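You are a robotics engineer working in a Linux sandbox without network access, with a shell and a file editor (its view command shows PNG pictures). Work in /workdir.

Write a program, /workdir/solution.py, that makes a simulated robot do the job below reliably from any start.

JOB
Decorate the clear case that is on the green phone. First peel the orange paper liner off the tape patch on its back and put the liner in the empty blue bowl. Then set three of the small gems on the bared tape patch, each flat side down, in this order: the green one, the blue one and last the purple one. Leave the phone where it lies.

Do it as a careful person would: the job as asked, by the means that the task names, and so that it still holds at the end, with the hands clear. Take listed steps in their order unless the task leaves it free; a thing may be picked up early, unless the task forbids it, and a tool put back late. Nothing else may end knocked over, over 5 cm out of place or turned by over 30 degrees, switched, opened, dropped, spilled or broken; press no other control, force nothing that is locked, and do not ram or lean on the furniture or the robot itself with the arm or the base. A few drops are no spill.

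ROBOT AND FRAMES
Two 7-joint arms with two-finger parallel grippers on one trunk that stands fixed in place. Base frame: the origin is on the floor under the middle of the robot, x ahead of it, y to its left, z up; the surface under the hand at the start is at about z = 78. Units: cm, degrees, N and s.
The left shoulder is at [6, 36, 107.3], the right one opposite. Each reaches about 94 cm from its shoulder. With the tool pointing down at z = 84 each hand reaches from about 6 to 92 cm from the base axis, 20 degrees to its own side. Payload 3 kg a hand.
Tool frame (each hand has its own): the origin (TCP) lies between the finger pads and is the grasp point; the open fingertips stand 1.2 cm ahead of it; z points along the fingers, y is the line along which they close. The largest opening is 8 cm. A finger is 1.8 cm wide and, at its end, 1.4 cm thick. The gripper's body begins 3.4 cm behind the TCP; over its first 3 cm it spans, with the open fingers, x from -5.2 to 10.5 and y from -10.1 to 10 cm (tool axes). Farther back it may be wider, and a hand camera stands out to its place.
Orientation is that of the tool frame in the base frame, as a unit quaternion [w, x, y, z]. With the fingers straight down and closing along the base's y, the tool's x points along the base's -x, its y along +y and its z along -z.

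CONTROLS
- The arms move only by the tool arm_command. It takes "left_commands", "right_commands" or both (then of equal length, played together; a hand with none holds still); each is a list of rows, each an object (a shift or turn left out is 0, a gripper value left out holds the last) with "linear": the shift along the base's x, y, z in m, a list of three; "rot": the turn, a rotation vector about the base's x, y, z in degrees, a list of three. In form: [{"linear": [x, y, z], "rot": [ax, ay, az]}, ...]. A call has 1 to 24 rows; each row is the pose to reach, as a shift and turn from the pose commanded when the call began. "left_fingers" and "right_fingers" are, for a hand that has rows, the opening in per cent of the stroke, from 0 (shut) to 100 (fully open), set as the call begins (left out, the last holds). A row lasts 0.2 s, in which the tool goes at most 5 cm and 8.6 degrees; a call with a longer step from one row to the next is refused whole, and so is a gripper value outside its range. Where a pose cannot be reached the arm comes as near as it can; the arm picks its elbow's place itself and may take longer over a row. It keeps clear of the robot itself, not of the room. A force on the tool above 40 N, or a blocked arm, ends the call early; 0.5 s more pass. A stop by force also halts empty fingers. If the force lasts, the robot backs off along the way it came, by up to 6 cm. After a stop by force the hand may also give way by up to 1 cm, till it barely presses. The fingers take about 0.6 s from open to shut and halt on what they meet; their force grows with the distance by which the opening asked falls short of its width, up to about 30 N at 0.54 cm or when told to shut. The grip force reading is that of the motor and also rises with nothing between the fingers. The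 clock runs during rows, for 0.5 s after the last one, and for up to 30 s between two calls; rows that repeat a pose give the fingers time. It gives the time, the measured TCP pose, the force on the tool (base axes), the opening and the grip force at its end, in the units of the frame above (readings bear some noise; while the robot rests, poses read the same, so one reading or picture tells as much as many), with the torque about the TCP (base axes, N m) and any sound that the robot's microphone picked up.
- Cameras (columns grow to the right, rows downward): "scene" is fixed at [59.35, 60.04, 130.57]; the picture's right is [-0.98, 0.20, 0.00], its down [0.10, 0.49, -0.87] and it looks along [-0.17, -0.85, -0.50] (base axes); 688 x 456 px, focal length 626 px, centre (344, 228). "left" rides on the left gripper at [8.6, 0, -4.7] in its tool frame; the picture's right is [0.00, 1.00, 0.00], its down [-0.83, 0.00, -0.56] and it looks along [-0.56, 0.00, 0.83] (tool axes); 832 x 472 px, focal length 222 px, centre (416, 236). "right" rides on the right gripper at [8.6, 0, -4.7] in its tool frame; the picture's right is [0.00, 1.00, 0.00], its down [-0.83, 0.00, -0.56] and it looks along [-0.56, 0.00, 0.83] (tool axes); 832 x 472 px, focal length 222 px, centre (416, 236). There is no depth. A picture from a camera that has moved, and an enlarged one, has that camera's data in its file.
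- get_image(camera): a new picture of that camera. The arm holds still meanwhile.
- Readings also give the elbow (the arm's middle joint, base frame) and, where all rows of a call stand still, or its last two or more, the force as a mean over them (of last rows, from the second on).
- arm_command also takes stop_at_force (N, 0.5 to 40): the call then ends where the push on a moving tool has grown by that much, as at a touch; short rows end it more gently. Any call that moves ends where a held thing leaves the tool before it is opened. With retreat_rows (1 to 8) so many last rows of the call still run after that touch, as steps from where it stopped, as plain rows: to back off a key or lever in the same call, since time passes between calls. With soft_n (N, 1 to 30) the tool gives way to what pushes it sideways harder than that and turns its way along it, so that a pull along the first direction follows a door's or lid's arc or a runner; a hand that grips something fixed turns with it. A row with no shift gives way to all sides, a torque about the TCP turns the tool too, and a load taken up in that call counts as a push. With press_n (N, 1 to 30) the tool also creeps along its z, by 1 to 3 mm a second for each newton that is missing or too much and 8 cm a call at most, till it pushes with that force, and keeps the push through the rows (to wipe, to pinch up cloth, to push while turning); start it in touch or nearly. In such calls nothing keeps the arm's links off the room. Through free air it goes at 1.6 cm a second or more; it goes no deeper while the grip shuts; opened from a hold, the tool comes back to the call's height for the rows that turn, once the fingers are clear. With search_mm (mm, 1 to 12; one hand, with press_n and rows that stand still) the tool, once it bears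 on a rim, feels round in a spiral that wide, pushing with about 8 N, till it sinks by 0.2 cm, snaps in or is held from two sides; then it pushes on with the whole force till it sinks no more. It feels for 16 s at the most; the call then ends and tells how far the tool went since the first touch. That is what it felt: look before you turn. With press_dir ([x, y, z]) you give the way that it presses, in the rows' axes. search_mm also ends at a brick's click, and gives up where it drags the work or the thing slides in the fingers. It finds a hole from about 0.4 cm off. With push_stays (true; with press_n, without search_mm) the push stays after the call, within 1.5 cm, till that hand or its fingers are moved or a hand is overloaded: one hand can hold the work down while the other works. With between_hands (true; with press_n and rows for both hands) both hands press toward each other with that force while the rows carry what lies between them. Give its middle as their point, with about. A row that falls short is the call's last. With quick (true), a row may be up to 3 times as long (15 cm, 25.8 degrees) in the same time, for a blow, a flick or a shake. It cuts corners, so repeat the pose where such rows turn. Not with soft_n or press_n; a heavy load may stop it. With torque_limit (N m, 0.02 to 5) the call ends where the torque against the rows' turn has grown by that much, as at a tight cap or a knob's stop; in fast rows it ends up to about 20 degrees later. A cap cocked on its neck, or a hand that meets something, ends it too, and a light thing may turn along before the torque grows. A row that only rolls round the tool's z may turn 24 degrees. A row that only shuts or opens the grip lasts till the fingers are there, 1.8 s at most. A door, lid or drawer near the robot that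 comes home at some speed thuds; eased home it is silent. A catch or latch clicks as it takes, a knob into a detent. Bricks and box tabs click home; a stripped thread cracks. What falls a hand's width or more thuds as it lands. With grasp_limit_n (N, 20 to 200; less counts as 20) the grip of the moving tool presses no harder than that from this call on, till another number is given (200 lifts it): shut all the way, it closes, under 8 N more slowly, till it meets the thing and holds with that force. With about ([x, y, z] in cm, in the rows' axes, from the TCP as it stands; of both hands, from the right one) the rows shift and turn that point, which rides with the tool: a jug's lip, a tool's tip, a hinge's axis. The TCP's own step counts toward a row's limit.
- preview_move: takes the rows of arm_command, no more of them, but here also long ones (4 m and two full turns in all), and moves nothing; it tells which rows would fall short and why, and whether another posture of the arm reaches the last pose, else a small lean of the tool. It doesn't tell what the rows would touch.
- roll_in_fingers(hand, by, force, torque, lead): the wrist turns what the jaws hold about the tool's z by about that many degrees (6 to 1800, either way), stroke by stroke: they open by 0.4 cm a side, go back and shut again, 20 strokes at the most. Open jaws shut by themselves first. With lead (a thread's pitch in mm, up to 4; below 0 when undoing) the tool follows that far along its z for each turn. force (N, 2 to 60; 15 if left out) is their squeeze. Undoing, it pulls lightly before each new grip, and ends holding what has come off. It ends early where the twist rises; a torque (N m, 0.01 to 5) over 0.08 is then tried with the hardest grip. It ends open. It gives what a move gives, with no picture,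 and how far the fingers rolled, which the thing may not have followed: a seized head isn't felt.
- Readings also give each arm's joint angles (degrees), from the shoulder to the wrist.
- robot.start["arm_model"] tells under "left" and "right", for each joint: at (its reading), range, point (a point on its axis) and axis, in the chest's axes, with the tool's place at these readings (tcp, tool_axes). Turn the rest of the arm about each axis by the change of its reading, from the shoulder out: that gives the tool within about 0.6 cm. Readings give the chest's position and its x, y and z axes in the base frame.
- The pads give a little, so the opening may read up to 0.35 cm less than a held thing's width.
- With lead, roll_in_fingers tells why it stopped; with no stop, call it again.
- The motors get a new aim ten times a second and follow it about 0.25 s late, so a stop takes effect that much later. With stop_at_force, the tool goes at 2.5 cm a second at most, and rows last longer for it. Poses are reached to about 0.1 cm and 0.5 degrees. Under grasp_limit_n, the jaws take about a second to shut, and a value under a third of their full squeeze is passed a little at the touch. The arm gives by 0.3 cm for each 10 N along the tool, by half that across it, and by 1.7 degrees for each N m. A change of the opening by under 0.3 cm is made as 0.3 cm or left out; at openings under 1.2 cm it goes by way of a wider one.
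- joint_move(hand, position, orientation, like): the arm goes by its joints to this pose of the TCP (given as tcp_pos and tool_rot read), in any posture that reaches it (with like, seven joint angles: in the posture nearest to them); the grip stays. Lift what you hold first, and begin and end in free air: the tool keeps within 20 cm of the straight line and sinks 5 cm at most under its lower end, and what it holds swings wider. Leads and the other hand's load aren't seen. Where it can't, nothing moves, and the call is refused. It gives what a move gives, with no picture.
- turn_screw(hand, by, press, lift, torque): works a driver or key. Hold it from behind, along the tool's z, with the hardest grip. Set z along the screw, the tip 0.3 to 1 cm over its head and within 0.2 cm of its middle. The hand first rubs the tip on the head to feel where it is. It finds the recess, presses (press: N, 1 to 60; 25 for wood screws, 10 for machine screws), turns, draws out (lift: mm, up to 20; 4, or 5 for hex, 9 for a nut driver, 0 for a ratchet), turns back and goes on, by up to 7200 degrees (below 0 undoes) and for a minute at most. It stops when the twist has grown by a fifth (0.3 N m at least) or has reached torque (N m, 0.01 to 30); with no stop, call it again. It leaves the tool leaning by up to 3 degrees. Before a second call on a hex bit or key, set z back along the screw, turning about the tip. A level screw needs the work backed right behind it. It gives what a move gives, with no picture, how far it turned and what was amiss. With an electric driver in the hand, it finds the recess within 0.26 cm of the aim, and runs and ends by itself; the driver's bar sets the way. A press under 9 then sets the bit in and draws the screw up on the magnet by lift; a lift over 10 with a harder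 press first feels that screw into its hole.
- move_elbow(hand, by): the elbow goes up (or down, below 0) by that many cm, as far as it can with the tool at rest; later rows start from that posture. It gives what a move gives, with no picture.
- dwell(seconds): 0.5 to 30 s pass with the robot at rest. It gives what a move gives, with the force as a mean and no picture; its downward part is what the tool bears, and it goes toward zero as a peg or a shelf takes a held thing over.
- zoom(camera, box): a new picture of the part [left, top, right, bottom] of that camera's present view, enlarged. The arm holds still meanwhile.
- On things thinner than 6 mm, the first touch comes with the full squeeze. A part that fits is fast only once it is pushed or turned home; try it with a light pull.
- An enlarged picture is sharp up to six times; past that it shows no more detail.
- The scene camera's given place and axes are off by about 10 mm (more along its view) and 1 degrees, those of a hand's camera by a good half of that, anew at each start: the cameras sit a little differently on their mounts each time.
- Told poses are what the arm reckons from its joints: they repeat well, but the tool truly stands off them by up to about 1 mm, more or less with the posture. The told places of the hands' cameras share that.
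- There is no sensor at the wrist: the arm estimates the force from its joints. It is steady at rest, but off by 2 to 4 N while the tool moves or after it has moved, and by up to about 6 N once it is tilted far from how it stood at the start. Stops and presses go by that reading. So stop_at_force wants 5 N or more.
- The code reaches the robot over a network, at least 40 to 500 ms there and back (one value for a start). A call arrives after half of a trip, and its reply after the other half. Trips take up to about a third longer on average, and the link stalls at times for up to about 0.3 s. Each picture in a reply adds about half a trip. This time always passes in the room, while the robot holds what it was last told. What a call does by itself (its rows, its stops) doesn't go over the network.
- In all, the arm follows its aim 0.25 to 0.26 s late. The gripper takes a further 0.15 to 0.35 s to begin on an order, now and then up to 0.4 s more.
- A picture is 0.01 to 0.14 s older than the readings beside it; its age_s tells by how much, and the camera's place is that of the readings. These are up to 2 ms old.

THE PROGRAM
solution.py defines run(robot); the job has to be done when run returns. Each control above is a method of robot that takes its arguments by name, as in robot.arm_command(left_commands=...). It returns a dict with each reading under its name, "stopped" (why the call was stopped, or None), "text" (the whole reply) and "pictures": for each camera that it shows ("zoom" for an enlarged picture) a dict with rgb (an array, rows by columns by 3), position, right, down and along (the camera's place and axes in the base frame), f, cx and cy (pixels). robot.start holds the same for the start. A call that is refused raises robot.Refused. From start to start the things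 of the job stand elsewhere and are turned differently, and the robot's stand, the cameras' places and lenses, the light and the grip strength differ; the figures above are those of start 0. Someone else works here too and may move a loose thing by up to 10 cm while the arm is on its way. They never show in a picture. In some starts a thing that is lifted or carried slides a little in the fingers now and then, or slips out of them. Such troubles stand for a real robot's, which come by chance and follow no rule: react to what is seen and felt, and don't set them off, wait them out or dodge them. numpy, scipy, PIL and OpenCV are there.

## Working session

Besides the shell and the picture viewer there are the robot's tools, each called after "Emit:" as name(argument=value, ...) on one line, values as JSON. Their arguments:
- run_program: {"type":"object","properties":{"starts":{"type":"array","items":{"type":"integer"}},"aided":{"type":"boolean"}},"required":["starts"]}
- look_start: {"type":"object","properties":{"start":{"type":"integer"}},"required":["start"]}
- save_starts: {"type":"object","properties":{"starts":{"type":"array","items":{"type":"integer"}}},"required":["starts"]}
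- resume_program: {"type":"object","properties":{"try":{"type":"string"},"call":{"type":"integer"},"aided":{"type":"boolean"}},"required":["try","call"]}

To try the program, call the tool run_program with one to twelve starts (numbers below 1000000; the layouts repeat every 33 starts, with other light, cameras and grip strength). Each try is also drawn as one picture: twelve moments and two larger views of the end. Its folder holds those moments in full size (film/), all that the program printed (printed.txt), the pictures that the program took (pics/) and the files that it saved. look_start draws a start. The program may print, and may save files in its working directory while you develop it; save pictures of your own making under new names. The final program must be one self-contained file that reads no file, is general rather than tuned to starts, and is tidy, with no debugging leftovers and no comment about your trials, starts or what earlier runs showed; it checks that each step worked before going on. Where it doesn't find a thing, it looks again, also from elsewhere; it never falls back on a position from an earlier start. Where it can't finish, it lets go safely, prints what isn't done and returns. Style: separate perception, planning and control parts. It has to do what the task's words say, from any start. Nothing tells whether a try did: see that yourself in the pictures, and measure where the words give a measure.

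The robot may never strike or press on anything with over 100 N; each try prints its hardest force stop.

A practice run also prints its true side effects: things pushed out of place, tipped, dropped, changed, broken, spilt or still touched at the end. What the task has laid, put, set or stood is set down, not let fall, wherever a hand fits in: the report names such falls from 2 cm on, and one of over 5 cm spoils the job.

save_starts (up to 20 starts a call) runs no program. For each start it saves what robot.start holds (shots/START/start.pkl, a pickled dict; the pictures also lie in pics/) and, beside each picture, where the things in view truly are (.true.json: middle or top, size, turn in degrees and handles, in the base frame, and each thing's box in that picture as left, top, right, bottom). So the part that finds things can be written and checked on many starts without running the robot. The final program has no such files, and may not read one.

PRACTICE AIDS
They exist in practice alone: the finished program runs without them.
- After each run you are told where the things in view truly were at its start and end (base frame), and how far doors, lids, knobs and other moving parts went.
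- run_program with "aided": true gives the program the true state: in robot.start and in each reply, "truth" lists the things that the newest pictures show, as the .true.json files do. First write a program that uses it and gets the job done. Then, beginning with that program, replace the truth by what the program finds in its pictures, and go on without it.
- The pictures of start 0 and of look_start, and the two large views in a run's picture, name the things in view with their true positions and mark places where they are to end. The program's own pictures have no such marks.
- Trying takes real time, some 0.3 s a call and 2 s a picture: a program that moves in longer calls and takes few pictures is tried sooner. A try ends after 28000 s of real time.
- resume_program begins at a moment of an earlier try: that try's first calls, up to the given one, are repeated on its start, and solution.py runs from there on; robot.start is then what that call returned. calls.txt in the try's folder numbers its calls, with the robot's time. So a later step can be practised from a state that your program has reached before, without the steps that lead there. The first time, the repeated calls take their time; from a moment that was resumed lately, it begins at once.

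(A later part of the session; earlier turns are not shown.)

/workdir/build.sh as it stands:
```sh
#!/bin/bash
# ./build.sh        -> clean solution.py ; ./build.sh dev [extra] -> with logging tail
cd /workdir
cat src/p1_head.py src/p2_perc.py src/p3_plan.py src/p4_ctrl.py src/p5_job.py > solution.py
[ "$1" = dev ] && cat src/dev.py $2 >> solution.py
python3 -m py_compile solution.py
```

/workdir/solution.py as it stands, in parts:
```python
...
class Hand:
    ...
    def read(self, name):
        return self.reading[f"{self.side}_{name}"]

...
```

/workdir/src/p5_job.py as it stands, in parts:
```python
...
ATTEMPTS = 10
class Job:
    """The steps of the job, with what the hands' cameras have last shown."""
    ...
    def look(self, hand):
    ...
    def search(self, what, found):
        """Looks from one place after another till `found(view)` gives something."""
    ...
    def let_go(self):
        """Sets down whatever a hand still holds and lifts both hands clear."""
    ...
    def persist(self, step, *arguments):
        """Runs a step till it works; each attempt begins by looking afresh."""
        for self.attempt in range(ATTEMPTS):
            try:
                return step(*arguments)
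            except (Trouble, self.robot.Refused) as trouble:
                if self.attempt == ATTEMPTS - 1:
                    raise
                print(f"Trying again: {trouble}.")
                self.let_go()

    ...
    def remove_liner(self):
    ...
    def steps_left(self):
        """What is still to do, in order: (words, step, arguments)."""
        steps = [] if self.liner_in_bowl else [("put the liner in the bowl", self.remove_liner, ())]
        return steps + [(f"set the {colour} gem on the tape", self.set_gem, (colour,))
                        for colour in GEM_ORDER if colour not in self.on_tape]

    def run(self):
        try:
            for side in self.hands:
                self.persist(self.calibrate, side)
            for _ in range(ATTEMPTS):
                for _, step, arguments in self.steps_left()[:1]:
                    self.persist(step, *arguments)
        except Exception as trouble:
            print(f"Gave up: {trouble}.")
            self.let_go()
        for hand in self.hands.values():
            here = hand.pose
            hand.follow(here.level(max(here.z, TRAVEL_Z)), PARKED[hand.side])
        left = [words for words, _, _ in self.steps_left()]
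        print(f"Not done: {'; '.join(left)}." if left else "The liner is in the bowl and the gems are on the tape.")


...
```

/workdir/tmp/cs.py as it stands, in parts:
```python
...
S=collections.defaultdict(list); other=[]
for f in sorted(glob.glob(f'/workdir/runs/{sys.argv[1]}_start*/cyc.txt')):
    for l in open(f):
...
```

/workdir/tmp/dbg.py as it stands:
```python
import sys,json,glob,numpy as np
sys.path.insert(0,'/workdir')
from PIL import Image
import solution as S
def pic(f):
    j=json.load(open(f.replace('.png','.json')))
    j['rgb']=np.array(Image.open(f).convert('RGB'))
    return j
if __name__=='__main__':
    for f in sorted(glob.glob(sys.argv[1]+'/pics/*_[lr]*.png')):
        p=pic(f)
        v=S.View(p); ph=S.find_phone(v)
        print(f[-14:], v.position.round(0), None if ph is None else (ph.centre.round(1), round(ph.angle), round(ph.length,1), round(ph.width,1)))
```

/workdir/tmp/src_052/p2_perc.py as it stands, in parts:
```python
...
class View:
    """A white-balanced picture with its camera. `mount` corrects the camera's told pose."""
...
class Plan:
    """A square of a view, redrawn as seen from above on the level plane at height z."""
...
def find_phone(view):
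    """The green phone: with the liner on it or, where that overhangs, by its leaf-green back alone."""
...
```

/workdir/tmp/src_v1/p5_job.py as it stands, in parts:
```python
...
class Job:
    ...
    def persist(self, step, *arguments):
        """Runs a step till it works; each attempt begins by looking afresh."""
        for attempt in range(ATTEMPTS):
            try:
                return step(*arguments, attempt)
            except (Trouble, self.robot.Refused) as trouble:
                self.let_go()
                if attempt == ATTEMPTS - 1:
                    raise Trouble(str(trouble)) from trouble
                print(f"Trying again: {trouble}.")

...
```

```bash
cd /workdir; grep MOUNT runs/052_start3/log.txt; sed -n 92,104p runs/052_start3/calls.txt | cut -c1-120; cat > tmp/e_res.py <<'E'


def run(robot):
    job = Job(robot)
    job.hands['left'].mount = np.array(ML); job.hands['right'].mount = np.array(MR)
    job.phone = find_phone(job.hands['left'].look()); job.tape_offset = -1.3
    job.places['bowl'] = np.array([40.4, -4.5]); job.ranges['bowl'] = 20
    for job.attempt in range(1, 5):
        try:
            job.remove_liner(); print('done'); break
        except Trouble as e:
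            print(e); job.let_go()
E
python3 - <<'E'
import re
m=[re.search(r'\[(.*)\]',l).group(1).split() for l in open('/workdir/runs/052_start3/log.txt') if l.startswith('MOUNT')]
open('/workdir/tmp/e_res.py','a').write(f"ML, MR = {[float(x) for x in m[0]]}, {[float(x) for x in m[1]]}\n")
E
./build.sh dev tmp/e_res.py
```

```text
MOUNT 5 [-0.05 -0.48 -0.43  0.03 -0.1  -0.05] 0.14
MOUNT 5 [ 0.22 -0.22  0.13 -0.46 -0.24 -0.07] 0.14
92 168.8 s arm_command
93 170.5 s arm_command
94 172.1 s arm_command
95 173.8 s arm_command
96 175.4 s arm_command
97 177.2 s arm_command
98 178.8 s arm_command
99 180.4 s arm_command
100 182.1 s arm_command
101 183.8 s arm_command
102 185.2 s arm_command
103 186.6 s arm_command
104 190.3 s arm_command
```

Emit:
resume_program(try="052_start3", call=100, aided=true)

```text
start 3: the program crashed; ended at 183 s after 1 calls; force stops 0; side effects: case is still touched; picture: runs/053_start3/film.png
truly, at the start (base frame, cm): orange tape liner middle [63.6, 9.9, 79.0], its own corners [[58.1, 12.1, 79.0], [58.5, 7.0, 79.0], [69.0, 7.8, 79.0], [68.6, 12.9, 79.0]], 100% lying open; soaking bowl middle [40.5, -4.5, 81.0], turned -34.0 degrees; flat-back gem middle [63.5, 0.2, 78.2], turned -146.0 degrees; taped case back top [63.7, 10.0, 79.0], turned -86.0 degrees; flat-back gem middle [26.8, 23.1, 78.2], turned 15.0 degrees; flat-back gem middle [52.3, 12.9, 78.2], turned -2.0 degrees; spoon middle [55.5, 46.0, 78.9], turned -82.0 degrees; denim phone case middle [67.0, -23.5, 78.9], turned -89.0 degrees; water bead pouch middle [64.7, 21.4, 78.6]; yellow backdrop board middle [66.5, -28.5, 78.2], turned -91.0 degrees; denim pocket middle [62.2, -36.1, 78.6], its own corners [[58.0, -32.6, 78.5], [57.3, -38.6,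 78.5], [62.2, -39.8, 78.8], [63.1, -32.6, 78.7]], 77% lying open; bead bowl middle [69.0, 46.0, 80.8], turned -90.0 degrees; clear phone case middle [64.9, 10.1, 78.5], turned -86.0 degrees; phone middle [64.9, 10.1, 78.5], turned -86.0 degrees; brass jeans button middle [72.0, -36.5, 78.6], turned -90.0 degrees; flat-back gem middle [87.1, -8.1, 78.6], turned -39.0 degrees
truly, at the end (base frame, cm): orange tape liner middle [65.8, 3.6, 78.8], its own corners [[63.8, 3.1, 79.4], [61.0, 2.8, 78.0], [70.9, 1.5, 78.2], [70.5, 6.5, 79.3]], 76% lying open; soaking bowl middle [40.5, -4.5, 81.0], turned -34.0 degrees; flat-back gem middle [63.5, 0.2, 78.2], turned -146.0 degrees; taped case back top [63.9, 9.6, 79.0], turned -86.0 degrees; flat-back gem middle [26.8, 23.1, 78.2], turned 15.0 degrees; flat-back gem middle [52.3, 12.9, 78.2], turned -2.0 degrees; clear phone case middle [65.1, 9.7, 78.5], turned -86.0 degrees; phone middle [65.1, 9.7, 78.5], turned -86.0 degrees; water bead pouch middle [64.7, 21.4, 78.6]; rubber hand roller middle [85.1, 7.9, 78.8], turned -86.0 degrees; rubber roll middle [85.5, 1.5, 79.3], turned to 0.0 degrees (shut 0.0, open 360.0); flat-back gem middle [87.1, -8.1, 78.6], turned -39.0 degrees; gem dish middle [88.5, -10.0, 78.7], turned -90.0 degrees; denim phone case middle [67.0, -23.5, 78.9], turned -89.0 degrees; flat-back gem middle [88.5, -12.3, 78.6], turned -90.0 degrees; double-sided tape roll middle [97.5, 8.0, 80.5], turned -90.0 degrees
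truly, parts that move: loaded glue stick slides from 0 (shut) to 46 (open) mm: 0 at the start, 0 to 0 on the way, 0 at the end; glue gun switch slides from 0 (shut) to 8 (open) mm: -0 at the start, -0 to -0 on the way, -0 at the end; rubber roll turns from 0 (shut) to 360 (open) degrees: 0 at the start, 0 to 0 on the way, 0 at the end
Traceback (most recent call last):
  File "solution.py", line 1201, in run
    job.remove_liner(); print('done'); break
    ~~~~~~~~~~~~~~~~^^
  File "solution.py", line 1172, in g
    try: r = f(self, *a)
             ~^^^^^^^^^^
  File "solution.py", line 973, in remove_liner
    hand = self.take_hand(choose_side(self.tape.point(-3), self.tape.point(3), bowl))
                                      ^^^^^^^^^
  File "solution.py", line 801, in tape
    return replace(self.phone, centre=self.phone.point(self.tape_offset))
                                      ^^^^^^^^^^^^^^^^
AttributeError: 'NoneType' object has no attribute 'point'
```

```bash
cd /workdir; grep -nE " (13[5-9]|14[0-7])\.[0-9] s" runs/052_start3/calls.txt
```

```text
72:72 135.7 s arm_command
73:73 136.0 s get_image
74:74 138.4 s arm_command
75:75 139.9 s arm_command
76:76 140.2 s get_image
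77:77 143.4 s arm_command
78:78 143.7 s get_image
79:79 146.2 s arm_command
80:80 146.5 s get_image
```

Emit:
resume_program(try="052_start3", call=77, aided=true)

```text
start 3: the program ran to its end; ended at 232 s after 45 calls; force stops 0; side effects: none; picture: runs/054_start3/film.png
truly, at the start (base frame, cm): orange tape liner middle [63.6, 9.9, 79.0], its own corners [[58.1, 12.1, 79.0], [58.5, 7.0, 79.0], [69.0, 7.8, 79.0], [68.6, 12.9, 79.0]], 100% lying open; soaking bowl middle [40.5, -4.5, 81.0], turned -34.0 degrees; flat-back gem middle [63.5, 0.2, 78.2], turned -146.0 degrees; taped case back top [63.7, 10.0, 79.0], turned -86.0 degrees; flat-back gem middle [26.8, 23.1, 78.2], turned 15.0 degrees; flat-back gem middle [52.3, 12.9, 78.2], turned -2.0 degrees; spoon middle [55.5, 46.0, 78.9], turned -82.0 degrees; denim phone case middle [67.0, -23.5, 78.9], turned -89.0 degrees; water bead pouch middle [64.7, 21.4, 78.6]; yellow backdrop board middle [66.5, -28.5, 78.2], turned -91.0 degrees; denim pocket middle [62.2, -36.1, 78.6], its own corners [[58.0, -32.6, 78.5], [57.3, -38.6, 78.5], [62.2, -39.8, 78.8], [63.1, -32.6, 78.7]], 77% lying open; bead bowl middle [69.0, 46.0, 80.8], turned -90.0 degrees; clear phone case middle [64.9, 10.1, 78.5], turned -86.0 degrees; phone middle [64.9, 10.1, 78.5], turned -86.0 degrees; brass jeans button middle [72.0, -36.5, 78.6], turned -90.0 degrees; flat-back gem middle [87.1, -8.1, 78.6], turned -39.0 degrees
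truly, at the end (base frame, cm): orange tape liner middle [39.3, -3.7, 79.6], its own corners [[39.2, -4.6, 78.8], [40.5, -7.5, 79.0], [42.4, -2.2, 79.5], [39.1, -0.8, 80.5]], 44% lying open; soaking bowl middle [40.3, -4.5, 81.0], turned -34.0 degrees; flat-back gem middle [63.6, -0.6, 78.2], turned -144.0 degrees; taped case back top [63.6, 10.4, 79.0], turned -88.0 degrees; flat-back gem middle [26.8, 23.1, 78.2], turned 15.0 degrees; flat-back gem middle [52.3, 12.9, 78.2], turned -2.0 degrees; clear phone case middle [64.8, 10.4, 78.5], turned -88.0 degrees; phone middle [64.8, 10.4, 78.5], turned -88.0 degrees; water bead pouch middle [64.7, 21.4, 78.6]; rubber hand roller middle [85.1, 7.9, 78.8], turned -86.0 degrees; rubber roll middle [85.5, 1.5, 79.3], turned to 0.0 degrees (shut 0.0, open 360.0); flat-back gem middle [87.1, -8.1, 78.6], turned -39.0 degrees; glue gun plug middle [55.0, -69.2, 93.4], turned 180.0 degrees; gem dish middle [88.5, -10.0, 78.7], turned -90.0 degrees; loaded glue stick middle [64.8, -56.4, 90.7], slid to 0.0 (shut 0.0, open 4.6); spoon middle [55.5, 46.0, 78.9], turned -82.0 degrees
truly, parts that move: loaded glue stick slides from 0 (shut) to 46 (open) mm: 0 at the start, 0 to 0 on the way, 0 at the end; glue gun switch slides from 0 (shut) to 8 (open) mm: -0 at the start, -0 to -0 on the way, -0 at the end; rubber roll turns from 0 (shut) to 360 (open) degrees: 0 at the start, 0 to 0 on the way, 0 at the end
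done
```

```bash
cd /workdir; python3 - <<'E'
p='src/p5_job.py'; s=open(p).read()
s=s.replace('''            for _ in range(ATTEMPTS):
                for _, step, arguments in self.steps_left()[:1]:
                    self.persist(step, *arguments)
''','''            for _ in range(ATTEMPTS):
                if not self.steps_left():
                    break
                _, step, arguments = self.steps_left()[0]
                self.persist(step, *arguments)
''')
s=s.replace('''        for self.attempt in range(ATTEMPTS):
            try:
                return step(*arguments)
            except (Trouble, self.robot.Refused) as trouble:
                if self.attempt == ATTEMPTS - 1:
''','''        for attempt in range(ATTEMPTS):
            self.attempt = attempt
            try:
                return step(*arguments)
            except (Trouble, self.robot.Refused) as trouble:
                if attempt == ATTEMPTS - 1:
''')
open(p,'w').write(s)
E
./build.sh; python3 -m pyflakes solution.py 2>&1 | head; awk 'length>120' solution.py | wc -l; wc -l solution.py; grep -nE "open\(|pickle|truth|LOG" solution.py; cp solution.py tmp/solution_v055.py; md5sum solution.py
```

```text
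python3.13: No module named pyflakes
0
1140 solution.py
8c3417c66587920e3ed852765553529a  solution.py
```

Emit:
run_program(starts=[100,101,102,103,104,105,106,107,108,109,110])

```text
start 100: the program ran to its end; ended at 324 s after 187 calls; force stops 0; side effects: none; picture: runs/055_start100/film.png
truly, at the start (base frame, cm): orange tape liner middle [63.6, 9.9, 79.0], its own corners [[58.2, 12.1, 79.0], [58.5, 7.0, 79.0], [69.0, 7.8, 79.0], [68.6, 12.9, 79.0]], 100% lying open; soaking bowl middle [37.6, -10.4, 81.0], turned -60.0 degrees; flat-back gem middle [73.8, -0.1, 78.2], turned -170.0 degrees; taped case back top [63.7, 10.0, 79.0], turned -86.0 degrees; flat-back gem middle [36.6, 27.0, 78.2], turned -145.0 degrees; flat-back gem middle [30.3, 18.0, 78.2], turned -92.0 degrees; spoon middle [55.5, 46.0, 78.9], turned -82.0 degrees; clear phone case middle [64.9, 10.1, 78.5], turned -86.0 degrees; phone middle [64.9, 10.1, 78.5], turned -86.0 degrees; denim phone case middle [67.0, -23.5, 78.9], turned -89.0 degrees; bead bowl middle [69.0, 46.0, 80.8], turned -90.0 degrees; water bead pouch middle [64.7, 21.4, 78.6]; yellow backdrop board middle [66.5, -28.5, 78.2], turned -91.0 degrees; denim pocket middle [62.2, -36.2, 78.6], its own corners [[58.0, -32.6, 78.5], [57.3, -38.6, 78.5], [62.2, -39.8, 78.8], [63.1, -32.6, 78.7]], 77% lying open
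truly, at the end (base frame, cm): orange tape liner middle [37.5, -10.0, 80.6], its own corners [[36.6, -5.4, 80.4], [34.1, -6.8, 80.3], [36.9, -14.7, 82.7], [41.3, -13.8, 80.3]], 77% lying open; soaking bowl middle [37.6, -10.4, 81.0], turned -60.0 degrees; flat-back gem middle [60.7, 9.8, 79.3], turned -142.0 degrees; taped case back top [63.7, 9.9, 79.0], turned -88.0 degrees; glue gun plug middle [55.0, -69.2, 93.4], turned 180.0 degrees; loaded glue stick middle [64.8, -56.4, 90.7], slid to 0.0 (shut 0.0, open 4.6); glue gun switch middle [70.6, -55.4, 89.0], slid to -0.0 (shut 0.0, open 0.8); spoon middle [55.5, 46.0, 78.9], turned -82.0 degrees; glue gun middle [68.2, -55.8, 84.2], turned 10.0 degrees; glue gun cord middle [57.2, -65.5, 80.7]
truly, parts that move: loaded glue stick slides from 0 (shut) to 46 (open) mm: 0 at the start, 0 to 0 on the way, 0 at the end; glue gun switch slides from 0 (shut) to 8 (open) mm: -0 at the start, -0 to -0 on the way, -0 at the end; rubber roll turns from 0 (shut) to 360 (open) degrees: 0 at the start, 0 to 0 on the way, 0 at the end; phone power key slides from 0 (shut) to 0 (open) mm: -0 at the start, -0 to -0 on the way, -0 at the end; volume down key cover slides from 0 (shut) to 1 (open) mm: -0 at the start, -0 to -0 on the way, -0 at the end; phone volume up key slides from 0 (shut) to 0 (open) mm: -0 at the start, -0 to -0 on the way, -0 at the end; phone volume down key slides from 0 (shut) to 0 (open) mm: -0 at the start, -0 to -0 on the way, -0 at the end; volume up key cover slides from 0 (shut) to 1 (open) mm: -0 at the start, -0 to -0 on the way, -0 at the end
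The liner is in the bowl and the gems are on the tape.

start 101: the program ran to its end; ended at 328 s after 195 calls; force stops 0; side effects: none; picture: runs/055_start101/film.png
truly, at the start (base frame, cm): orange tape liner middle [63.6, -0.1, 79.0], its own corners [[58.2, 2.1, 79.0], [58.5, -3.0, 79.0], [69.0, -2.2, 79.0], [68.6, 2.9, 79.0]], 100% lying open; soaking bowl middle [36.2, -4.7, 81.0], turned 3.0 degrees; flat-back gem middle [65.1, -13.8, 78.2], turned 76.0 degrees; taped case back top [63.7, 0.0, 79.0], turned -86.0 degrees; flat-back gem middle [50.4, 15.4, 78.2], turned -138.0 degrees; flat-back gem middle [34.4, 6.6, 78.2], turned 9.0 degrees; spoon middle [55.5, 36.0, 78.9], turned -82.0 degrees; denim phone case middle [67.0, -33.5, 78.9], turned -89.0 degrees; water bead pouch middle [64.7, 11.4, 78.6]; bead bowl middle [69.0, 36.0, 80.8], turned -90.0 degrees; yellow backdrop board middle [66.5, -38.5, 78.2], turned -91.0 degrees; clear phone case middle [64.9, 0.1, 78.5], turned -86.0 degrees; phone middle [64.9, 0.1, 78.5], turned -86.0 degrees; denim pocket middle [62.2, -46.2, 78.6], its own corners [[58.0, -42.6, 78.5], [57.3, -48.6, 78.5], [62.2, -49.8, 78.8], [63.1, -42.6, 78.7]], 77% lying open; brass jeans button middle [72.0, -46.5, 78.6], turned -90.0 degrees; flat-back gem middle [87.1, -18.2, 78.6], turned -39.0 degrees
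truly, at the end (base frame, cm): orange tape liner middle [35.6, -4.5, 80.3], its own corners [[33.0, -0.7, 81.1], [33.8, -2.0, 79.7], [37.3, -9.6, 80.7], [39.9, -6.1, 78.7]], 54% lying open; soaking bowl middle [36.2, -4.7, 81.0], turned 3.0 degrees; flat-back gem middle [60.4, -0.7, 79.3], turned 41.0 degrees; taped case back top [63.5, -0.5, 79.0], turned -84.0 degrees; flat-back gem middle [63.4, -0.5, 79.3], turned -105.0 degrees; flat-back gem middle [66.2, 0.0, 79.3], turned -80.0 degrees; loaded glue stick middle [64.8, -66.4, 90.7], slid to 0.0 (shut 0.0, open 4.6); glue gun plug middle [55.0, -79.2, 93.4], turned 180.0 degrees; denim pocket middle [62.2, -46.2, 78.6], its own corners [[58.0, -42.6, 78.5], [57.3, -48.6, 78.5], [62.2, -49.8, 78.8], [63.1, -42.6, 78.7]], 77% lying open; spoon middle [55.5, 36.0, 78.9], turned -82.0 degrees
truly, parts that move: loaded glue stick slides from 0 (shut) to 46 (open) mm: 0 at the start, 0 to 0 on the way, 0 at the end; glue gun switch slides from 0 (shut) to 8 (open) mm: -0 at the start, -0 to -0 on the way, -0 at the end; rubber roll turns from 0 (shut) to 360 (open) degrees: 0 at the start, 0 to 0 on the way, 0 at the end; phone power key slides from 0 (shut) to 0 (open) mm: -0 at the start, -0 to -0 on the way, -0 at the end
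Trying again: the green gem has moved.
The liner is in the bowl and the gems are on the tape.

start 102: the program ran to its end; ended at 305 s after 182 calls; force stops 1, the hardest at 40 N; side effects: none; picture: runs/055_start102/film.png
truly, at the start (base frame, cm): orange tape liner middle [63.6, 9.9, 79.0], its own corners [[58.2, 12.1, 79.0], [58.5, 7.0, 79.0], [69.0, 7.8, 79.0], [68.6, 12.9, 79.0]], 100% lying open; soaking bowl middle [40.5, -4.5, 81.0], turned -34.0 degrees; flat-back gem middle [63.5, 0.2, 78.2], turned -146.0 degrees; taped case back top [63.7, 10.0, 79.0], turned -86.0 degrees; flat-back gem middle [26.8, 23.1, 78.2], turned 15.0 degrees; flat-back gem middle [52.3, 12.9, 78.2], turned -2.0 degrees; spoon middle [55.5, 46.0, 78.9], turned -82.0 degrees; water bead pouch middle [64.7, 21.4, 78.6]; denim phone case middle [67.0, -23.5, 78.9], turned -89.0 degrees; yellow backdrop board middle [66.5, -28.5, 78.2], turned -91.0 degrees; bead bowl middle [69.0, 46.0, 80.8], turned -90.0 degrees; clear phone case middle [64.9, 10.1, 78.5], turned -86.0 degrees; phone middle [64.9, 10.1, 78.5], turned -86.0 degrees; denim pocket middle [62.2, -36.2, 78.6], its own corners [[58.0, -32.6, 78.5], [57.3, -38.6, 78.5], [62.2, -39.8, 78.8], [63.1, -32.6, 78.7]], 77% lying open; brass jeans button middle [72.0, -36.5, 78.6], turned -90.0 degrees; flat-back gem middle [87.1, -8.2, 78.6], turned -39.0 degrees
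truly, at the end (base frame, cm): orange tape liner middle [40.5, -3.9, 81.4], its own corners [[36.7, -2.5, 79.6], [36.4, -2.9, 80.3], [42.0, -8.4, 82.6], [44.0, -5.7, 78.7]], 53% lying open; soaking bowl middle [40.5, -4.5, 81.0], turned -34.0 degrees; flat-back gem middle [60.4, 9.6, 79.3], turned -107.0 degrees; taped case back top [63.5, 9.9, 79.0], turned -86.0 degrees; flat-back gem middle [63.3, 9.9, 79.3], turned 14.0 degrees; flat-back gem middle [66.2, 9.9, 79.3], turned 30.0 degrees; glue gun plug middle [55.0, -69.2, 93.4], turned 180.0 degrees; loaded glue stick middle [64.8, -56.4, 90.7], slid to 0.0 (shut 0.0, open 4.6); glue gun switch middle [70.6, -55.4, 89.0], slid to -0.0 (shut 0.0, open 0.8); spoon middle [55.5, 46.0, 78.9], turned -82.0 degrees; glue gun middle [68.2, -55.8, 84.2], turned 10.0 degrees; glue gun cord middle [57.2, -65.5, 80.7]
truly, parts that move: loaded glue stick slides from 0 (shut) to 46 (open) mm: 0 at the start, 0 to 0 on the way, 0 at the end; glue gun switch slides from 0 (shut) to 8 (open) mm: -0 at the start, -0 to -0 on the way, -0 at the end; rubber roll turns from 0 (shut) to 360 (open) degrees: 0 at the start, 0 to 0 on the way, 0 at the end; phone power key slides from 0 (shut) to 0 (open) mm: -0 at the start, -0 to -0 on the way, -0 at the end; power key cover slides from 0 (shut) to 1 (open) mm: -0 at the start, -0 to -0 on the way, -0 at the end
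The liner is in the bowl and the gems are on the tape.

start 103: the program ran to its end; ended at 422 s after 225 calls; force stops 0; side effects: none; picture: runs/055_start103/film.png
truly, at the start (base frame, cm): orange tape liner middle [63.6, -0.1, 79.0], its own corners [[58.1, 2.1, 79.0], [58.5, -3.0, 79.0], [69.0, -2.2, 79.0], [68.6, 2.9, 79.0]], 100% lying open; soaking bowl middle [32.6, -28.6, 81.0], turned 129.0 degrees; flat-back gem middle [69.8, -16.1, 78.2], turned -142.0 degrees; taped case back top [63.7, 0.0, 79.0], turned -86.0 degrees; flat-back gem middle [51.7, 18.1, 78.2], turned -60.0 degrees; flat-back gem middle [51.1, 1.6, 78.2], turned 74.0 degrees; water bead pouch middle [64.7, 11.4, 78.6]; spoon middle [55.5, 36.0, 78.9], turned -82.0 degrees; clear phone case middle [64.9, 0.1, 78.5], turned -86.0 degrees; phone middle [64.9, 0.1, 78.5], turned -86.0 degrees; denim phone case middle [67.0, -33.5, 78.9], turned -89.0 degrees; bead bowl middle [69.0, 36.0, 80.8], turned -90.0 degrees; yellow backdrop board middle [66.5, -38.5, 78.2], turned -91.0 degrees; denim pocket middle [62.2, -46.1, 78.6], its own corners [[58.0, -42.6, 78.5], [57.3, -48.6, 78.5], [62.2, -49.8, 78.8], [63.1, -42.6, 78.7]], 77% lying open; charging pad middle [88.0, 23.5, 78.4], turned -90.0 degrees; rubber hand roller middle [85.1, -2.1, 78.8], turned -86.0 degrees
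truly, at the end (base frame, cm): orange tape liner middle [33.0, -27.9, 80.6], its own corners [[32.6, -24.3, 82.4], [31.4, -23.5, 80.6], [30.6, -31.9, 78.8], [35.3, -32.7, 80.2]], 61% lying open; soaking bowl middle [32.6, -28.6, 81.0], turned 129.0 degrees; flat-back gem middle [60.4, -0.3, 79.3], turned -156.0 degrees; taped case back top [63.4, -0.1, 79.0], turned -88.0 degrees; flat-back gem middle [63.3, -0.2, 79.3], turned -64.0 degrees; flat-back gem middle [66.3, 0.1, 79.3], turned 83.0 degrees; loaded glue stick middle [64.8, -66.4, 90.7], slid to 0.0 (shut 0.0, open 4.6); glue gun plug middle [55.0, -79.2, 93.4], turned 180.0 degrees; denim pocket middle [62.2, -46.1, 78.6], its own corners [[58.0, -42.6, 78.5], [57.3, -48.6, 78.5], [62.2, -49.8, 78.8], [63.1, -42.6, 78.7]], 77% lying open; spoon middle [55.5, 36.0, 78.9], turned -82.0 degrees
truly, parts that move: loaded glue stick slides from 0 (shut) to 46 (open) mm: 0 at the start, 0 to 0 on the way, 0 at the end; rubber roll turns from 0 (shut) to 360 (open) degrees: 0 at the start, 0 to 0 on the way, 0 at the end; phone power key slides from 0 (shut) to 0 (open) mm: -0 at the start, -0 to -0 on the way, -0 at the end; power key cover slides from 0 (shut) to 1 (open) mm: -0 at the start, -0 to -0 on the way, -0 at the end; glue gun switch slides from 0 (shut) to 8 (open) mm: -0 at the start, -0 to -0 on the way, -0 at the end; phone volume up key slides from 0 (shut) to 0 (open) mm: -0 at the start, -0 to -0 on the way, -0 at the end; phone volume down key slides from 0 (shut) to 0 (open) mm: -0 at the start, -0 to -0 on the way, -0 at the end; kitchen scale tare button slides from 0 (shut) to 2 (open) mm: -0 at the start, -0 to -0 on the way, -0 at the end
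Trying again: the blue gem has moved.
Trying again: the left hand did not reach its goal (fell short).
The liner is in the bowl and the gems are on the tape.

start 104: the program ran to its end; ended at 301 s after 189 calls; force stops 1, the hardest at 40 N; side effects: none; picture: runs/055_start104/film.png
truly, at the start (base frame, cm): orange tape liner middle [63.6, 4.9, 79.0], its own corners [[58.2, 7.1, 79.0], [58.5, 2.0, 79.0], [69.0, 2.8, 79.0], [68.6, 7.9, 79.0]], 100% lying open; soaking bowl middle [37.1, -28.2, 81.0], turned -99.0 degrees; flat-back gem middle [76.3, 3.3, 78.2], turned 5.0 degrees; taped case back top [63.7, 5.0, 79.0], turned -86.0 degrees; flat-back gem middle [48.8, 36.5, 78.2], turned -90.0 degrees; flat-back gem middle [53.6, 5.7, 78.2], turned -51.0 degrees; denim phone case middle [67.0, -28.5, 78.9], turned -89.0 degrees; bead bowl middle [69.0, 41.0, 80.8], turned -90.0 degrees; spoon middle [55.5, 41.0, 78.9], turned -82.0 degrees; yellow backdrop board middle [66.5, -33.5, 78.2], turned -91.0 degrees; denim pocket middle [62.2, -41.2, 78.6], its own corners [[58.0, -37.6, 78.5], [57.3, -43.6, 78.5], [62.2, -44.8, 78.8], [63.1, -37.6, 78.7]], 77% lying open; clear phone case middle [64.9, 5.1, 78.5], turned -86.0 degrees; water bead pouch middle [64.7, 16.4, 78.6]; phone middle [64.9, 5.1, 78.5], turned -86.0 degrees; dry beads jar lid middle [86.0, 44.0, 83.0], turned -90.0 degrees; brass jeans button middle [72.0, -41.5, 78.6], turned -90.0 degrees
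truly, at the end (base frame, cm): orange tape liner middle [36.6, -27.6, 80.7], its own corners [[35.8, -23.8, 79.8], [35.2, -23.4, 80.6], [35.2, -32.8, 80.3], [40.2, -31.5, 79.7]], 71% lying open; soaking bowl middle [37.1, -28.2, 81.0], turned -99.0 degrees; flat-back gem middle [60.3, 4.8, 79.3], turned 38.0 degrees; taped case back top [63.4, 4.9, 79.0], turned -87.0 degrees; flat-back gem middle [63.1, 5.0, 79.3], turned -88.0 degrees; flat-back gem middle [66.0, 5.1, 79.3], turned -28.0 degrees; glue gun plug middle [55.0, -74.2, 93.4], turned 180.0 degrees; loaded glue stick middle [64.8, -61.4, 90.7], slid to 0.0 (shut 0.0, open 4.6); glue gun switch middle [70.6, -60.4, 89.0], slid to -0.0 (shut 0.0, open 0.8); spoon middle [55.5, 41.0, 78.9], turned -82.0 degrees; glue gun middle [68.2, -60.8, 84.2], turned 10.0 degrees
truly, parts that move: loaded glue stick slides from 0 (shut) to 46 (open) mm: 0 at the start, 0 to 0 on the way, 0 at the end; glue gun switch slides from 0 (shut) to 8 (open) mm: -0 at the start, -0 to -0 on the way, -0 at the end; rubber roll turns from 0 (shut) to 360 (open) degrees: 0 at the start, 0 to 0 on the way, 0 at the end; phone power key slides from 0 (shut) to 0 (open) mm: -0 at the start, -0 to -0 on the way, -0 at the end; power key cover slides from 0 (shut) to 1 (open) mm: -0 at the start, -0 to -0 on the way, -0 at the end; volume down key cover slides from 0 (shut) to 1 (open) mm: -0 at the start, -0 to -0 on the way, -0 at the end; kitchen scale tare button slides from 0 (shut) to 2 (open) mm: -0 at the start, -0 to -0 on the way, -0 at the end
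The liner is in the bowl and the gems are on the tape.

start 105: the program ran to its end; ended at 358 s after 193 calls; force stops 1, the hardest at 40 N; side effects: none; picture: runs/055_start105/film.png
truly, at the start (base frame, cm): orange tape liner middle [73.6, 4.9, 79.0], its own corners [[68.2, 7.1, 79.0], [68.5, 2.0, 79.0], [79.0, 2.8, 79.0], [78.6, 7.9, 79.0]], 100% lying open; soaking bowl middle [46.8, -30.2, 81.0], turned -144.0 degrees; flat-back gem middle [62.0, -7.9, 78.2], turned -59.0 degrees; taped case back top [73.7, 5.0, 79.0], turned -86.0 degrees; flat-back gem middle [53.3, 31.5, 78.2], turned -3.0 degrees; flat-back gem middle [43.4, 18.2, 78.2], turned -90.0 degrees; denim phone case middle [77.0, -28.5, 78.9], turned -89.0 degrees; yellow backdrop board middle [76.5, -33.5, 78.2], turned -91.0 degrees; denim pocket middle [72.2, -41.2, 78.6], its own corners [[68.0, -37.6, 78.5], [67.3, -43.6, 78.5], [72.2, -44.8, 78.8], [73.1, -37.6, 78.7]], 77% lying open; spoon middle [65.5, 41.0, 78.9], turned -82.0 degrees; brass jeans button middle [82.0, -41.5, 78.6], turned -90.0 degrees; water bead pouch middle [74.7, 16.4, 78.6]; clear phone case middle [74.9, 5.1, 78.5], turned -86.0 degrees; phone middle [74.9, 5.1, 78.5], turned -86.0 degrees; bead bowl middle [79.0, 41.0, 80.8], turned -90.0 degrees; loaded glue stick middle [74.8, -61.4, 90.7], slid to 0.0 (shut 0.0, open 4.6)
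truly, at the end (base frame, cm): orange tape liner middle [47.8, -30.1, 80.8], its own corners [[46.9, -25.0, 80.3], [43.9, -27.2, 79.7], [48.6, -35.4, 81.6], [52.3, -32.0, 82.7]], 84% lying open; soaking bowl middle [46.8, -30.2, 81.0], turned -144.0 degrees; flat-back gem middle [71.0, 4.8, 79.3], turned -21.0 degrees; taped case back top [74.2, 4.9, 79.0], turned -85.0 degrees; flat-back gem middle [73.9, 4.9, 79.3], turned 5.0 degrees; flat-back gem middle [76.7, 5.1, 79.3], turned -68.0 degrees; glue gun plug middle [65.0, -74.2, 93.4], turned 180.0 degrees; loaded glue stick middle [74.8, -61.4, 90.7], slid to 0.0 (shut 0.0, open 4.6)
truly, parts that move: loaded glue stick slides from 0 (shut) to 46 (open) mm: 0 at the start, 0 to 0 on the way, 0 at the end; rubber roll turns from 0 (shut) to 360 (open) degrees: 0 at the start, 0 to 0 on the way, 0 at the end; phone power key slides from 0 (shut) to 0 (open) mm: -0 at the start, -0 to -0 on the way, -0 at the end; phone volume up key slides from 0 (shut) to 0 (open) mm: -0 at the start, -0 to -0 on the way, -0 at the end; glue gun trigger slides from 0 (shut) to 11 (open) mm: -0 at the start, -0 to -0 on the way, -0 at the end; kitchen scale tare button slides from 0 (shut) to 2 (open) mm: -0 at the start, -0 to -0 on the way, -0 at the end
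Trying again: the green gem has moved.
The liner is in the bowl and the gems are on the tape.

start 106: the program ran to its end; ended at 345 s after 190 calls; force stops 0; side effects: none; picture: runs/055_start106/film.png
truly, at the start (base frame, cm): orange tape liner middle [68.6, -0.1, 79.0], its own corners [[63.2, 2.1, 79.0], [63.5, -3.0, 79.0], [74.0, -2.2, 79.0], [73.6, 2.9, 79.0]], 100% lying open; soaking bowl middle [41.2, -35.7, 81.0], turned -134.0 degrees; flat-back gem middle [67.0, -10.3, 78.2], turned 91.0 degrees; taped case back top [68.7, 0.0, 79.0], turned -86.0 degrees; flat-back gem middle [50.5, 23.2, 78.2], turned 89.0 degrees; flat-back gem middle [32.7, 0.5, 78.2], turned 62.0 degrees; denim phone case middle [72.0, -33.5, 78.9], turned -89.0 degrees; yellow backdrop board middle [71.5, -38.5, 78.2], turned -91.0 degrees; spoon middle [60.5, 36.0, 78.9], turned -82.0 degrees; denim pocket middle [67.2, -46.2, 78.6], its own corners [[63.0, -42.6, 78.5], [62.3, -48.6, 78.5], [67.2, -49.8, 78.8], [68.1, -42.6, 78.7]], 77% lying open; water bead pouch middle [69.7, 11.4, 78.6]; clear phone case middle [69.9, 0.1, 78.5], turned -86.0 degrees; phone middle [69.9, 0.1, 78.5], turned -86.0 degrees; brass jeans button middle [77.0, -46.5, 78.6], turned -90.0 degrees; bead bowl middle [74.0, 36.0, 80.8], turned -90.0 degrees; flat-back gem middle [92.1, -18.2, 78.6], turned -39.0 degrees
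truly, at the end (base frame, cm): orange tape liner middle [42.1, -35.7, 81.0], its own corners [[37.8, -36.1, 78.7], [38.7, -39.4, 79.9], [47.1, -36.2, 83.0], [45.2, -31.5, 82.6]], 82% lying open; soaking bowl middle [41.2, -35.7, 81.0], turned -134.0 degrees; flat-back gem middle [65.9, -0.3, 79.3], turned 74.0 degrees; taped case back top [68.9, -0.1, 79.0], turned -87.0 degrees; flat-back gem middle [68.9, -0.1, 79.3], turned 111.0 degrees; flat-back gem middle [71.7, 0.1, 79.3], turned 51.0 degrees; glue gun plug middle [60.0, -79.2, 93.4], turned 180.0 degrees; loaded glue stick middle [69.8, -66.4, 90.7], slid to 0.0 (shut 0.0, open 4.6)
truly, parts that move: loaded glue stick slides from 0 (shut) to 46 (open) mm: 0 at the start, 0 to 0 on the way, 0 at the end; rubber roll turns from 0 (shut) to 360 (open) degrees: 0 at the start, 0 to 0 on the way, 0 at the end; phone power key slides from 0 (shut) to 0 (open) mm: -0 at the start, -0 to -0 on the way, -0 at the end; power key cover slides from 0 (shut) to 1 (open) mm: -0 at the start, -0 to -0 on the way, -0 at the end; glue gun switch slides from 0 (shut) to 8 (open) mm: -0 at the start, -0 to -0 on the way, -0 at the end
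The liner is in the bowl and the gems are on the tape.

start 107: the program ran to its end; ended at 411 s after 218 calls; force stops 0; side effects: none; picture: runs/055_start107/film.png
truly, at the start (base frame, cm): orange tape liner middle [63.6, -0.1, 79.0], its own corners [[58.1, 2.1, 79.0], [58.5, -3.0, 79.0], [69.0, -2.2, 79.0], [68.6, 2.9, 79.0]], 100% lying open; soaking bowl middle [43.9, -38.8, 81.0], turned 93.0 degrees; flat-back gem middle [48.4, -11.9, 78.2], turned -51.0 degrees; taped case back top [63.7, 0.0, 79.0], turned -86.0 degrees; flat-back gem middle [41.0, 20.1, 78.2], turned 21.0 degrees; flat-back gem middle [26.4, 2.6, 78.2], turned -124.0 degrees; spoon middle [55.5, 36.0, 78.9], turned -82.0 degrees; denim phone case middle [67.0, -33.5, 78.9], turned -89.0 degrees; water bead pouch middle [64.7, 11.4, 78.6]; yellow backdrop board middle [66.5, -38.5, 78.2], turned -91.0 degrees; denim pocket middle [62.2, -46.1, 78.6], its own corners [[58.0, -42.6, 78.5], [57.3, -48.6, 78.5], [62.2, -49.8, 78.8], [63.1, -42.6, 78.7]], 77% lying open; clear phone case middle [64.9, 0.1, 78.5], turned -86.0 degrees; phone middle [64.9, 0.1, 78.5], turned -86.0 degrees; brass jeans button middle [72.0, -46.5, 78.6], turned -90.0 degrees; bead bowl middle [69.0, 36.0, 80.8], turned -90.0 degrees; loaded glue stick middle [64.8, -66.4, 90.7], slid to 0.0 (shut 0.0, open 4.6)
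truly, at the end (base frame, cm): orange tape liner middle [44.1, -39.0, 81.0], its own corners [[39.7, -38.1, 79.5], [40.8, -38.8, 80.0], [48.5, -42.1, 82.0], [48.8, -37.3, 80.3]], 59% lying open; soaking bowl middle [43.9, -38.8, 81.0], turned 93.0 degrees; flat-back gem middle [60.3, -0.5, 79.3], turned -68.0 degrees; taped case back top [63.5, -0.2, 79.0], turned -84.0 degrees; flat-back gem middle [63.2, -0.3, 79.3], turned -30.0 degrees; flat-back gem middle [66.1, 0.0, 79.3], turned -68.0 degrees; left filming lamp switch middle [37.8, -80.9, 110.3], turned to 7.0 degrees (shut -7.0, open 7.0); right filming lamp switch middle [34.2, -80.9, 110.3], turned to 7.0 degrees (shut -7.0, open 7.0); loaded glue stick middle [64.8, -66.4, 90.7], slid to 0.0 (shut 0.0, open 4.6); glue gun plug middle [55.0, -79.2, 93.4], turned 180.0 degrees; denim pocket middle [62.2, -46.1, 78.6], its own corners [[58.0, -42.6, 78.5], [57.3, -48.6, 78.5], [62.2, -49.8, 78.8], [63.1, -42.6, 78.7]], 77% lying open; spoon middle [55.5, 36.0, 78.9], turned -82.0 degrees
truly, parts that move: loaded glue stick slides from 0 (shut) to 46 (open) mm: 0 at the start, 0 to 0 on the way, 0 at the end; left filming lamp switch turns from -7 (shut) to 7 (open) degrees: 7 at the start, 7 to 7 on the way, 7 at the end; right filming lamp switch turns from -7 (shut) to 7 (open) degrees: 7 at the start, 7 to 7 on the way, 7 at the end; glue gun switch slides from 0 (shut) to 8 (open) mm: -0 at the start, -0 to -0 on the way, -0 at the end; rubber roll turns from 0 (shut) to 360 (open) degrees: 0 at the start, 0 to 0 on the way, 0 at the end; phone power key slides from 0 (shut) to 0 (open) mm: -0 at the start, -0 to -0 on the way, -0 at the end; glue gun trigger slides from 0 (shut) to 11 (open) mm: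 -0 at the start, -0 to -0 on the way, -0 at the end
Trying again: the fingers missed the purple gem.
Trying again: the purple gem has moved.
The liner is in the bowl and the gems are on the tape.

start 108: the program ran to its end; ended at 336 s after 191 calls; force stops 0; side effects: none; picture: runs/055_start108/film.png
truly, at the start (base frame, cm): orange tape liner middle [63.6, 4.9, 79.0], its own corners [[58.2, 7.1, 79.0], [58.5, 2.0, 79.0], [69.0, 2.8, 79.0], [68.6, 7.9, 79.0]], 100% lying open; soaking bowl middle [40.1, -32.1, 81.0], turned -155.0 degrees; flat-back gem middle [59.4, -11.2, 78.2], turned -127.0 degrees; taped case back top [63.7, 5.0, 79.0], turned -86.0 degrees; flat-back gem middle [35.9, 17.5, 78.2], turned -3.0 degrees; flat-back gem middle [42.0, 3.0, 78.2], turned 17.0 degrees; water bead pouch middle [64.7, 16.4, 78.6]; clear phone case middle [64.9, 5.1, 78.5], turned -86.0 degrees; phone middle [64.9, 5.1, 78.5], turned -86.0 degrees; spoon middle [55.5, 41.0, 78.9], turned -82.0 degrees; denim phone case middle [67.0, -28.5, 78.9], turned -89.0 degrees; denim pocket middle [62.2, -41.2, 78.6], its own corners [[58.0, -37.6, 78.5], [57.3, -43.6, 78.5], [62.2, -44.8, 78.8], [63.1, -37.6, 78.7]], 77% lying open; yellow backdrop board middle [66.5, -33.5, 78.2], turned -91.0 degrees; bead bowl middle [69.0, 41.0, 80.8], turned -90.0 degrees; brass jeans button middle [72.0, -41.5, 78.6], turned -90.0 degrees; charging pad middle [88.0, 28.5, 78.4], turned -90.0 degrees
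truly, at the end (base frame, cm): orange tape liner middle [39.6, -31.0, 81.0], its own corners [[38.9, -26.4, 82.5], [36.2, -28.0, 82.5], [39.1, -36.3, 80.8], [43.3, -34.3, 78.7]], 76% lying open; soaking bowl middle [40.1, -32.1, 81.0], turned -155.0 degrees; flat-back gem middle [60.5, 4.8, 79.3], turned -176.0 degrees; taped case back top [63.5, 4.9, 79.0], turned -88.0 degrees; flat-back gem middle [63.4, 4.9, 79.3], turned -62.0 degrees; flat-back gem middle [66.4, 5.0, 79.3], turned 68.0 degrees; glue gun plug middle [55.0, -74.2, 93.4], turned 180.0 degrees; loaded glue stick middle [64.8, -61.4, 90.7], slid to 0.0 (shut 0.0, open 4.6); glue gun switch middle [70.6, -60.4, 89.0], slid to -0.0 (shut 0.0, open 0.8); spoon middle [55.5, 41.0, 78.9], turned -82.0 degrees; glue gun middle [68.2, -60.8, 84.2], turned 10.0 degrees
truly, parts that move: loaded glue stick slides from 0 (shut) to 46 (open) mm: 0 at the start, 0 to 0 on the way, 0 at the end; rubber roll turns from 0 (shut) to 360 (open) degrees: 0 at the start, 0 to 0 on the way, 0 at the end; phone power key slides from 0 (shut) to 0 (open) mm: -0 at the start, -0 to -0 on the way, -0 at the end; power key cover slides from 0 (shut) to 1 (open) mm: -0 at the start, -0 to -0 on the way, -0 at the end; glue gun switch slides from 0 (shut) to 8 (open) mm: -0 at the start, -0 to -0 on the way, -0 at the end; phone volume down key slides from 0 (shut) to 0 (open) mm: -0 at the start, -0 to -0 on the way, -0 at the end; glue gun trigger slides from 0 (shut) to 11 (open) mm: -0 at the start, -0 to -0 on the way, -0 at the end; phone volume up key slides from 0 (shut) to 0 (open) mm: -0 at the start, -0 to -0 on the way, -0 at the end
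The liner is in the bowl and the gems are on the tape.

start 109: the program ran to its end; ended at 336 s after 187 calls; force stops 0; side effects: none; picture: runs/055_start109/film.png
truly, at the start (base frame, cm): orange tape liner middle [68.6, 4.9, 79.0], its own corners [[63.1, 7.1, 79.0], [63.5, 2.0, 79.0], [74.0, 2.8, 79.0], [73.6, 7.9, 79.0]], 100% lying open; soaking bowl middle [40.0, -7.0, 81.0], turned -3.0 degrees; flat-back gem middle [79.9, -7.7, 78.2], turned 61.0 degrees; taped case back top [68.7, 5.0, 79.0], turned -86.0 degrees; flat-back gem middle [59.5, 25.4, 78.2], turned 160.0 degrees; flat-back gem middle [36.3, 9.7, 78.2], turned -42.0 degrees; denim phone case middle [72.0, -28.5, 78.9], turned -89.0 degrees; yellow backdrop board middle [71.5, -33.5, 78.2], turned -91.0 degrees; spoon middle [60.5, 41.0, 78.9], turned -82.0 degrees; clear phone case middle [69.9, 5.1, 78.5], turned -86.0 degrees; phone middle [69.9, 5.1, 78.5], turned -86.0 degrees; denim pocket middle [67.2, -41.1, 78.6], its own corners [[63.0, -37.6, 78.5], [62.3, -43.6, 78.5], [67.2, -44.8, 78.8], [68.1, -37.6, 78.7]], 77% lying open; brass jeans button middle [77.0, -41.5, 78.6], turned -90.0 degrees; water bead pouch middle [69.7, 16.4, 78.6]; bead bowl middle [74.0, 41.0, 80.8], turned -90.0 degrees; flat-back gem middle [92.1, -13.1, 78.6], turned -39.0 degrees
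truly, at the end (base frame, cm): orange tape liner middle [40.4, -7.1, 80.4], its own corners [[38.9, -2.0, 80.3], [36.9, -4.4, 81.7], [41.0, -12.2, 80.9], [44.9, -8.9, 81.1]], 80% lying open; soaking bowl middle [40.0, -7.0, 81.0], turned -3.0 degrees; flat-back gem middle [65.8, 4.4, 79.3], turned 42.0 degrees; taped case back top [68.9, 4.7, 79.0], turned -85.0 degrees; flat-back gem middle [68.7, 4.7, 79.3], turned 178.0 degrees; flat-back gem middle [71.6, 5.0, 79.3], turned -94.0 degrees; glue gun plug middle [60.0, -74.2, 93.4], turned 180.0 degrees; loaded glue stick middle [69.8, -61.4, 90.7], slid to 0.0 (shut 0.0, open 4.6)
truly, parts that move: loaded glue stick slides from 0 (shut) to 46 (open) mm: 0 at the start, 0 to 0 on the way, 0 at the end; rubber roll turns from 0 (shut) to 360 (open) degrees: 0 at the start, 0 to 0 on the way, 0 at the end; phone power key slides from 0 (shut) to 0 (open) mm: -0 at the start, -0 to -0 on the way, -0 at the end; power key cover slides from 0 (shut) to 1 (open) mm: -0 at the start, -0 to -0 on the way, -0 at the end; phone volume down key slides from 0 (shut) to 0 (open) mm: -0 at the start, -0 to -0 on the way, -0 at the end; phone volume up key slides from 0 (shut) to 0 (open) mm: -0 at the start, -0 to -0 on the way, -0 at the end; volume down key cover slides from 0 (shut) to 1 (open) mm: -0 at the start, -0 to -0 on the way, -0 at the end; volume up key cover slides from 0 (shut) to 1 (open) mm: -0 at the start, -0 to -0 on the way, -0 at the end
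The liner is in the bowl and the gems are on the tape.

start 110: the program ran to its end; ended at 360 s after 187 calls; force stops 0; side effects: none; picture: runs/055_start110/film.png
truly, at the start (base frame, cm): orange tape liner middle [63.6, 4.9, 79.0], its own corners [[58.2, 7.1, 79.0], [58.5, 2.0, 79.0], [69.0, 2.8, 79.0], [68.6, 7.9, 79.0]], 100% lying open; soaking bowl middle [40.5, -19.8, 81.0], turned -82.0 degrees; flat-back gem middle [77.4, 3.7, 78.2], turned 14.0 degrees; taped case back top [63.7, 5.0, 79.0], turned -86.0 degrees; flat-back gem middle [44.8, 11.9, 78.2], turned 88.0 degrees; flat-back gem middle [41.5, 8.6, 78.2], turned 26.0 degrees; spoon middle [55.5, 41.0, 78.9], turned -82.0 degrees; water bead pouch middle [64.7, 16.4, 78.6]; denim phone case middle [67.0, -28.5, 78.9], turned -89.0 degrees; clear phone case middle [64.9, 5.1, 78.5], turned -86.0 degrees; phone middle [64.9, 5.1, 78.5], turned -86.0 degrees; yellow backdrop board middle [66.5, -33.5, 78.2], turned -91.0 degrees; bead bowl middle [69.0, 41.0, 80.8], turned -90.0 degrees; denim pocket middle [62.2, -41.2, 78.6], its own corners [[58.0, -37.6, 78.5], [57.3, -43.6, 78.5], [62.2, -44.8, 78.8], [63.1, -37.6, 78.7]], 77% lying open; brass jeans button middle [72.0, -41.5, 78.6], turned -90.0 degrees; flat-back gem middle [87.1, -13.2, 78.6], turned -39.0 degrees
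truly, at the end (base frame, cm): orange tape liner middle [41.2, -19.7, 80.0], its own corners [[38.7, -16.5, 81.0], [38.3, -16.5, 81.1], [41.1, -24.7, 80.1], [45.4, -22.2, 81.4]], 61% lying open; soaking bowl middle [40.5, -19.8, 81.0], turned -82.0 degrees; flat-back gem middle [60.7, 5.7, 79.3], turned 38.0 degrees; taped case back top [63.6, 5.7, 79.0], turned -89.0 degrees; flat-back gem middle [63.5, 5.8, 79.3], turned 88.0 degrees; flat-back gem middle [66.4, 5.8, 79.3], turned -34.0 degrees; glue gun plug middle [55.0, -74.2, 93.4], turned 180.0 degrees; loaded glue stick middle [64.8, -61.4, 90.7], slid to 0.0 (shut 0.0, open 4.6); glue gun switch middle [70.6, -60.4, 89.0], slid to -0.0 (shut 0.0, open 0.8); spoon middle [55.5, 41.0, 78.9], turned -82.0 degrees; glue gun middle [68.2, -60.8, 84.2], turned 10.0 degrees
truly, parts that move: loaded glue stick slides from 0 (shut) to 46 (open) mm: 0 at the start, 0 to 0 on the way, 0 at the end; glue gun switch slides from 0 (shut) to 8 (open) mm: -0 at the start, -0 to -0 on the way, -0 at the end; rubber roll turns from 0 (shut) to 360 (open) degrees: 0 at the start, 0 to 0 on the way, 0 at the end; phone power key slides from 0 (shut) to 0 (open) mm: -0 at the start, -0 to -0 on the way, -0 at the end; phone volume down key slides from 0 (shut) to 0 (open) mm: -0 at the start, -0 to -0 on the way, -0 at the end; volume down key cover slides from 0 (shut) to 1 (open) mm: -0 at the start, -0 to -0 on the way, -0 at the end; volume up key cover slides from 0 (shut) to 1 (open) mm: -0 at the start, -0 to -0 on the way, -0 at the end
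The liner is in the bowl and the gems are on the tape.
```

```bash
cd /workdir/tmp; cat > endview.py <<'E'
from dbg import *
import cv2
tiles=[]
for d in sorted(glob.glob(f'/workdir/runs/{sys.argv[1]}_start*')):
    f=sorted(glob.glob(d+'/pics/*_[lr]*.png'))[-1]
    v=S.View(pic(f)); ph=S.find_phone(v)
    pl=S.Plan(v,79.1,ph.centre,8.5,0.045)
    t=np.ascontiguousarray(pl.rgb[::-1][85:-85]); cv2.putText(t,d.split('start')[-1],(3,16),0,0.6,(255,0,0),2); tiles.append(t)
while len(tiles)%3: tiles.append(np.zeros_like(tiles[0]))
Image.fromarray(np.vstack([np.hstack(tiles[i:i+3]) for i in range(0,len(tiles),3)])).save('end.png')
E
python3 endview.py 055
```

```text
(no output)
```

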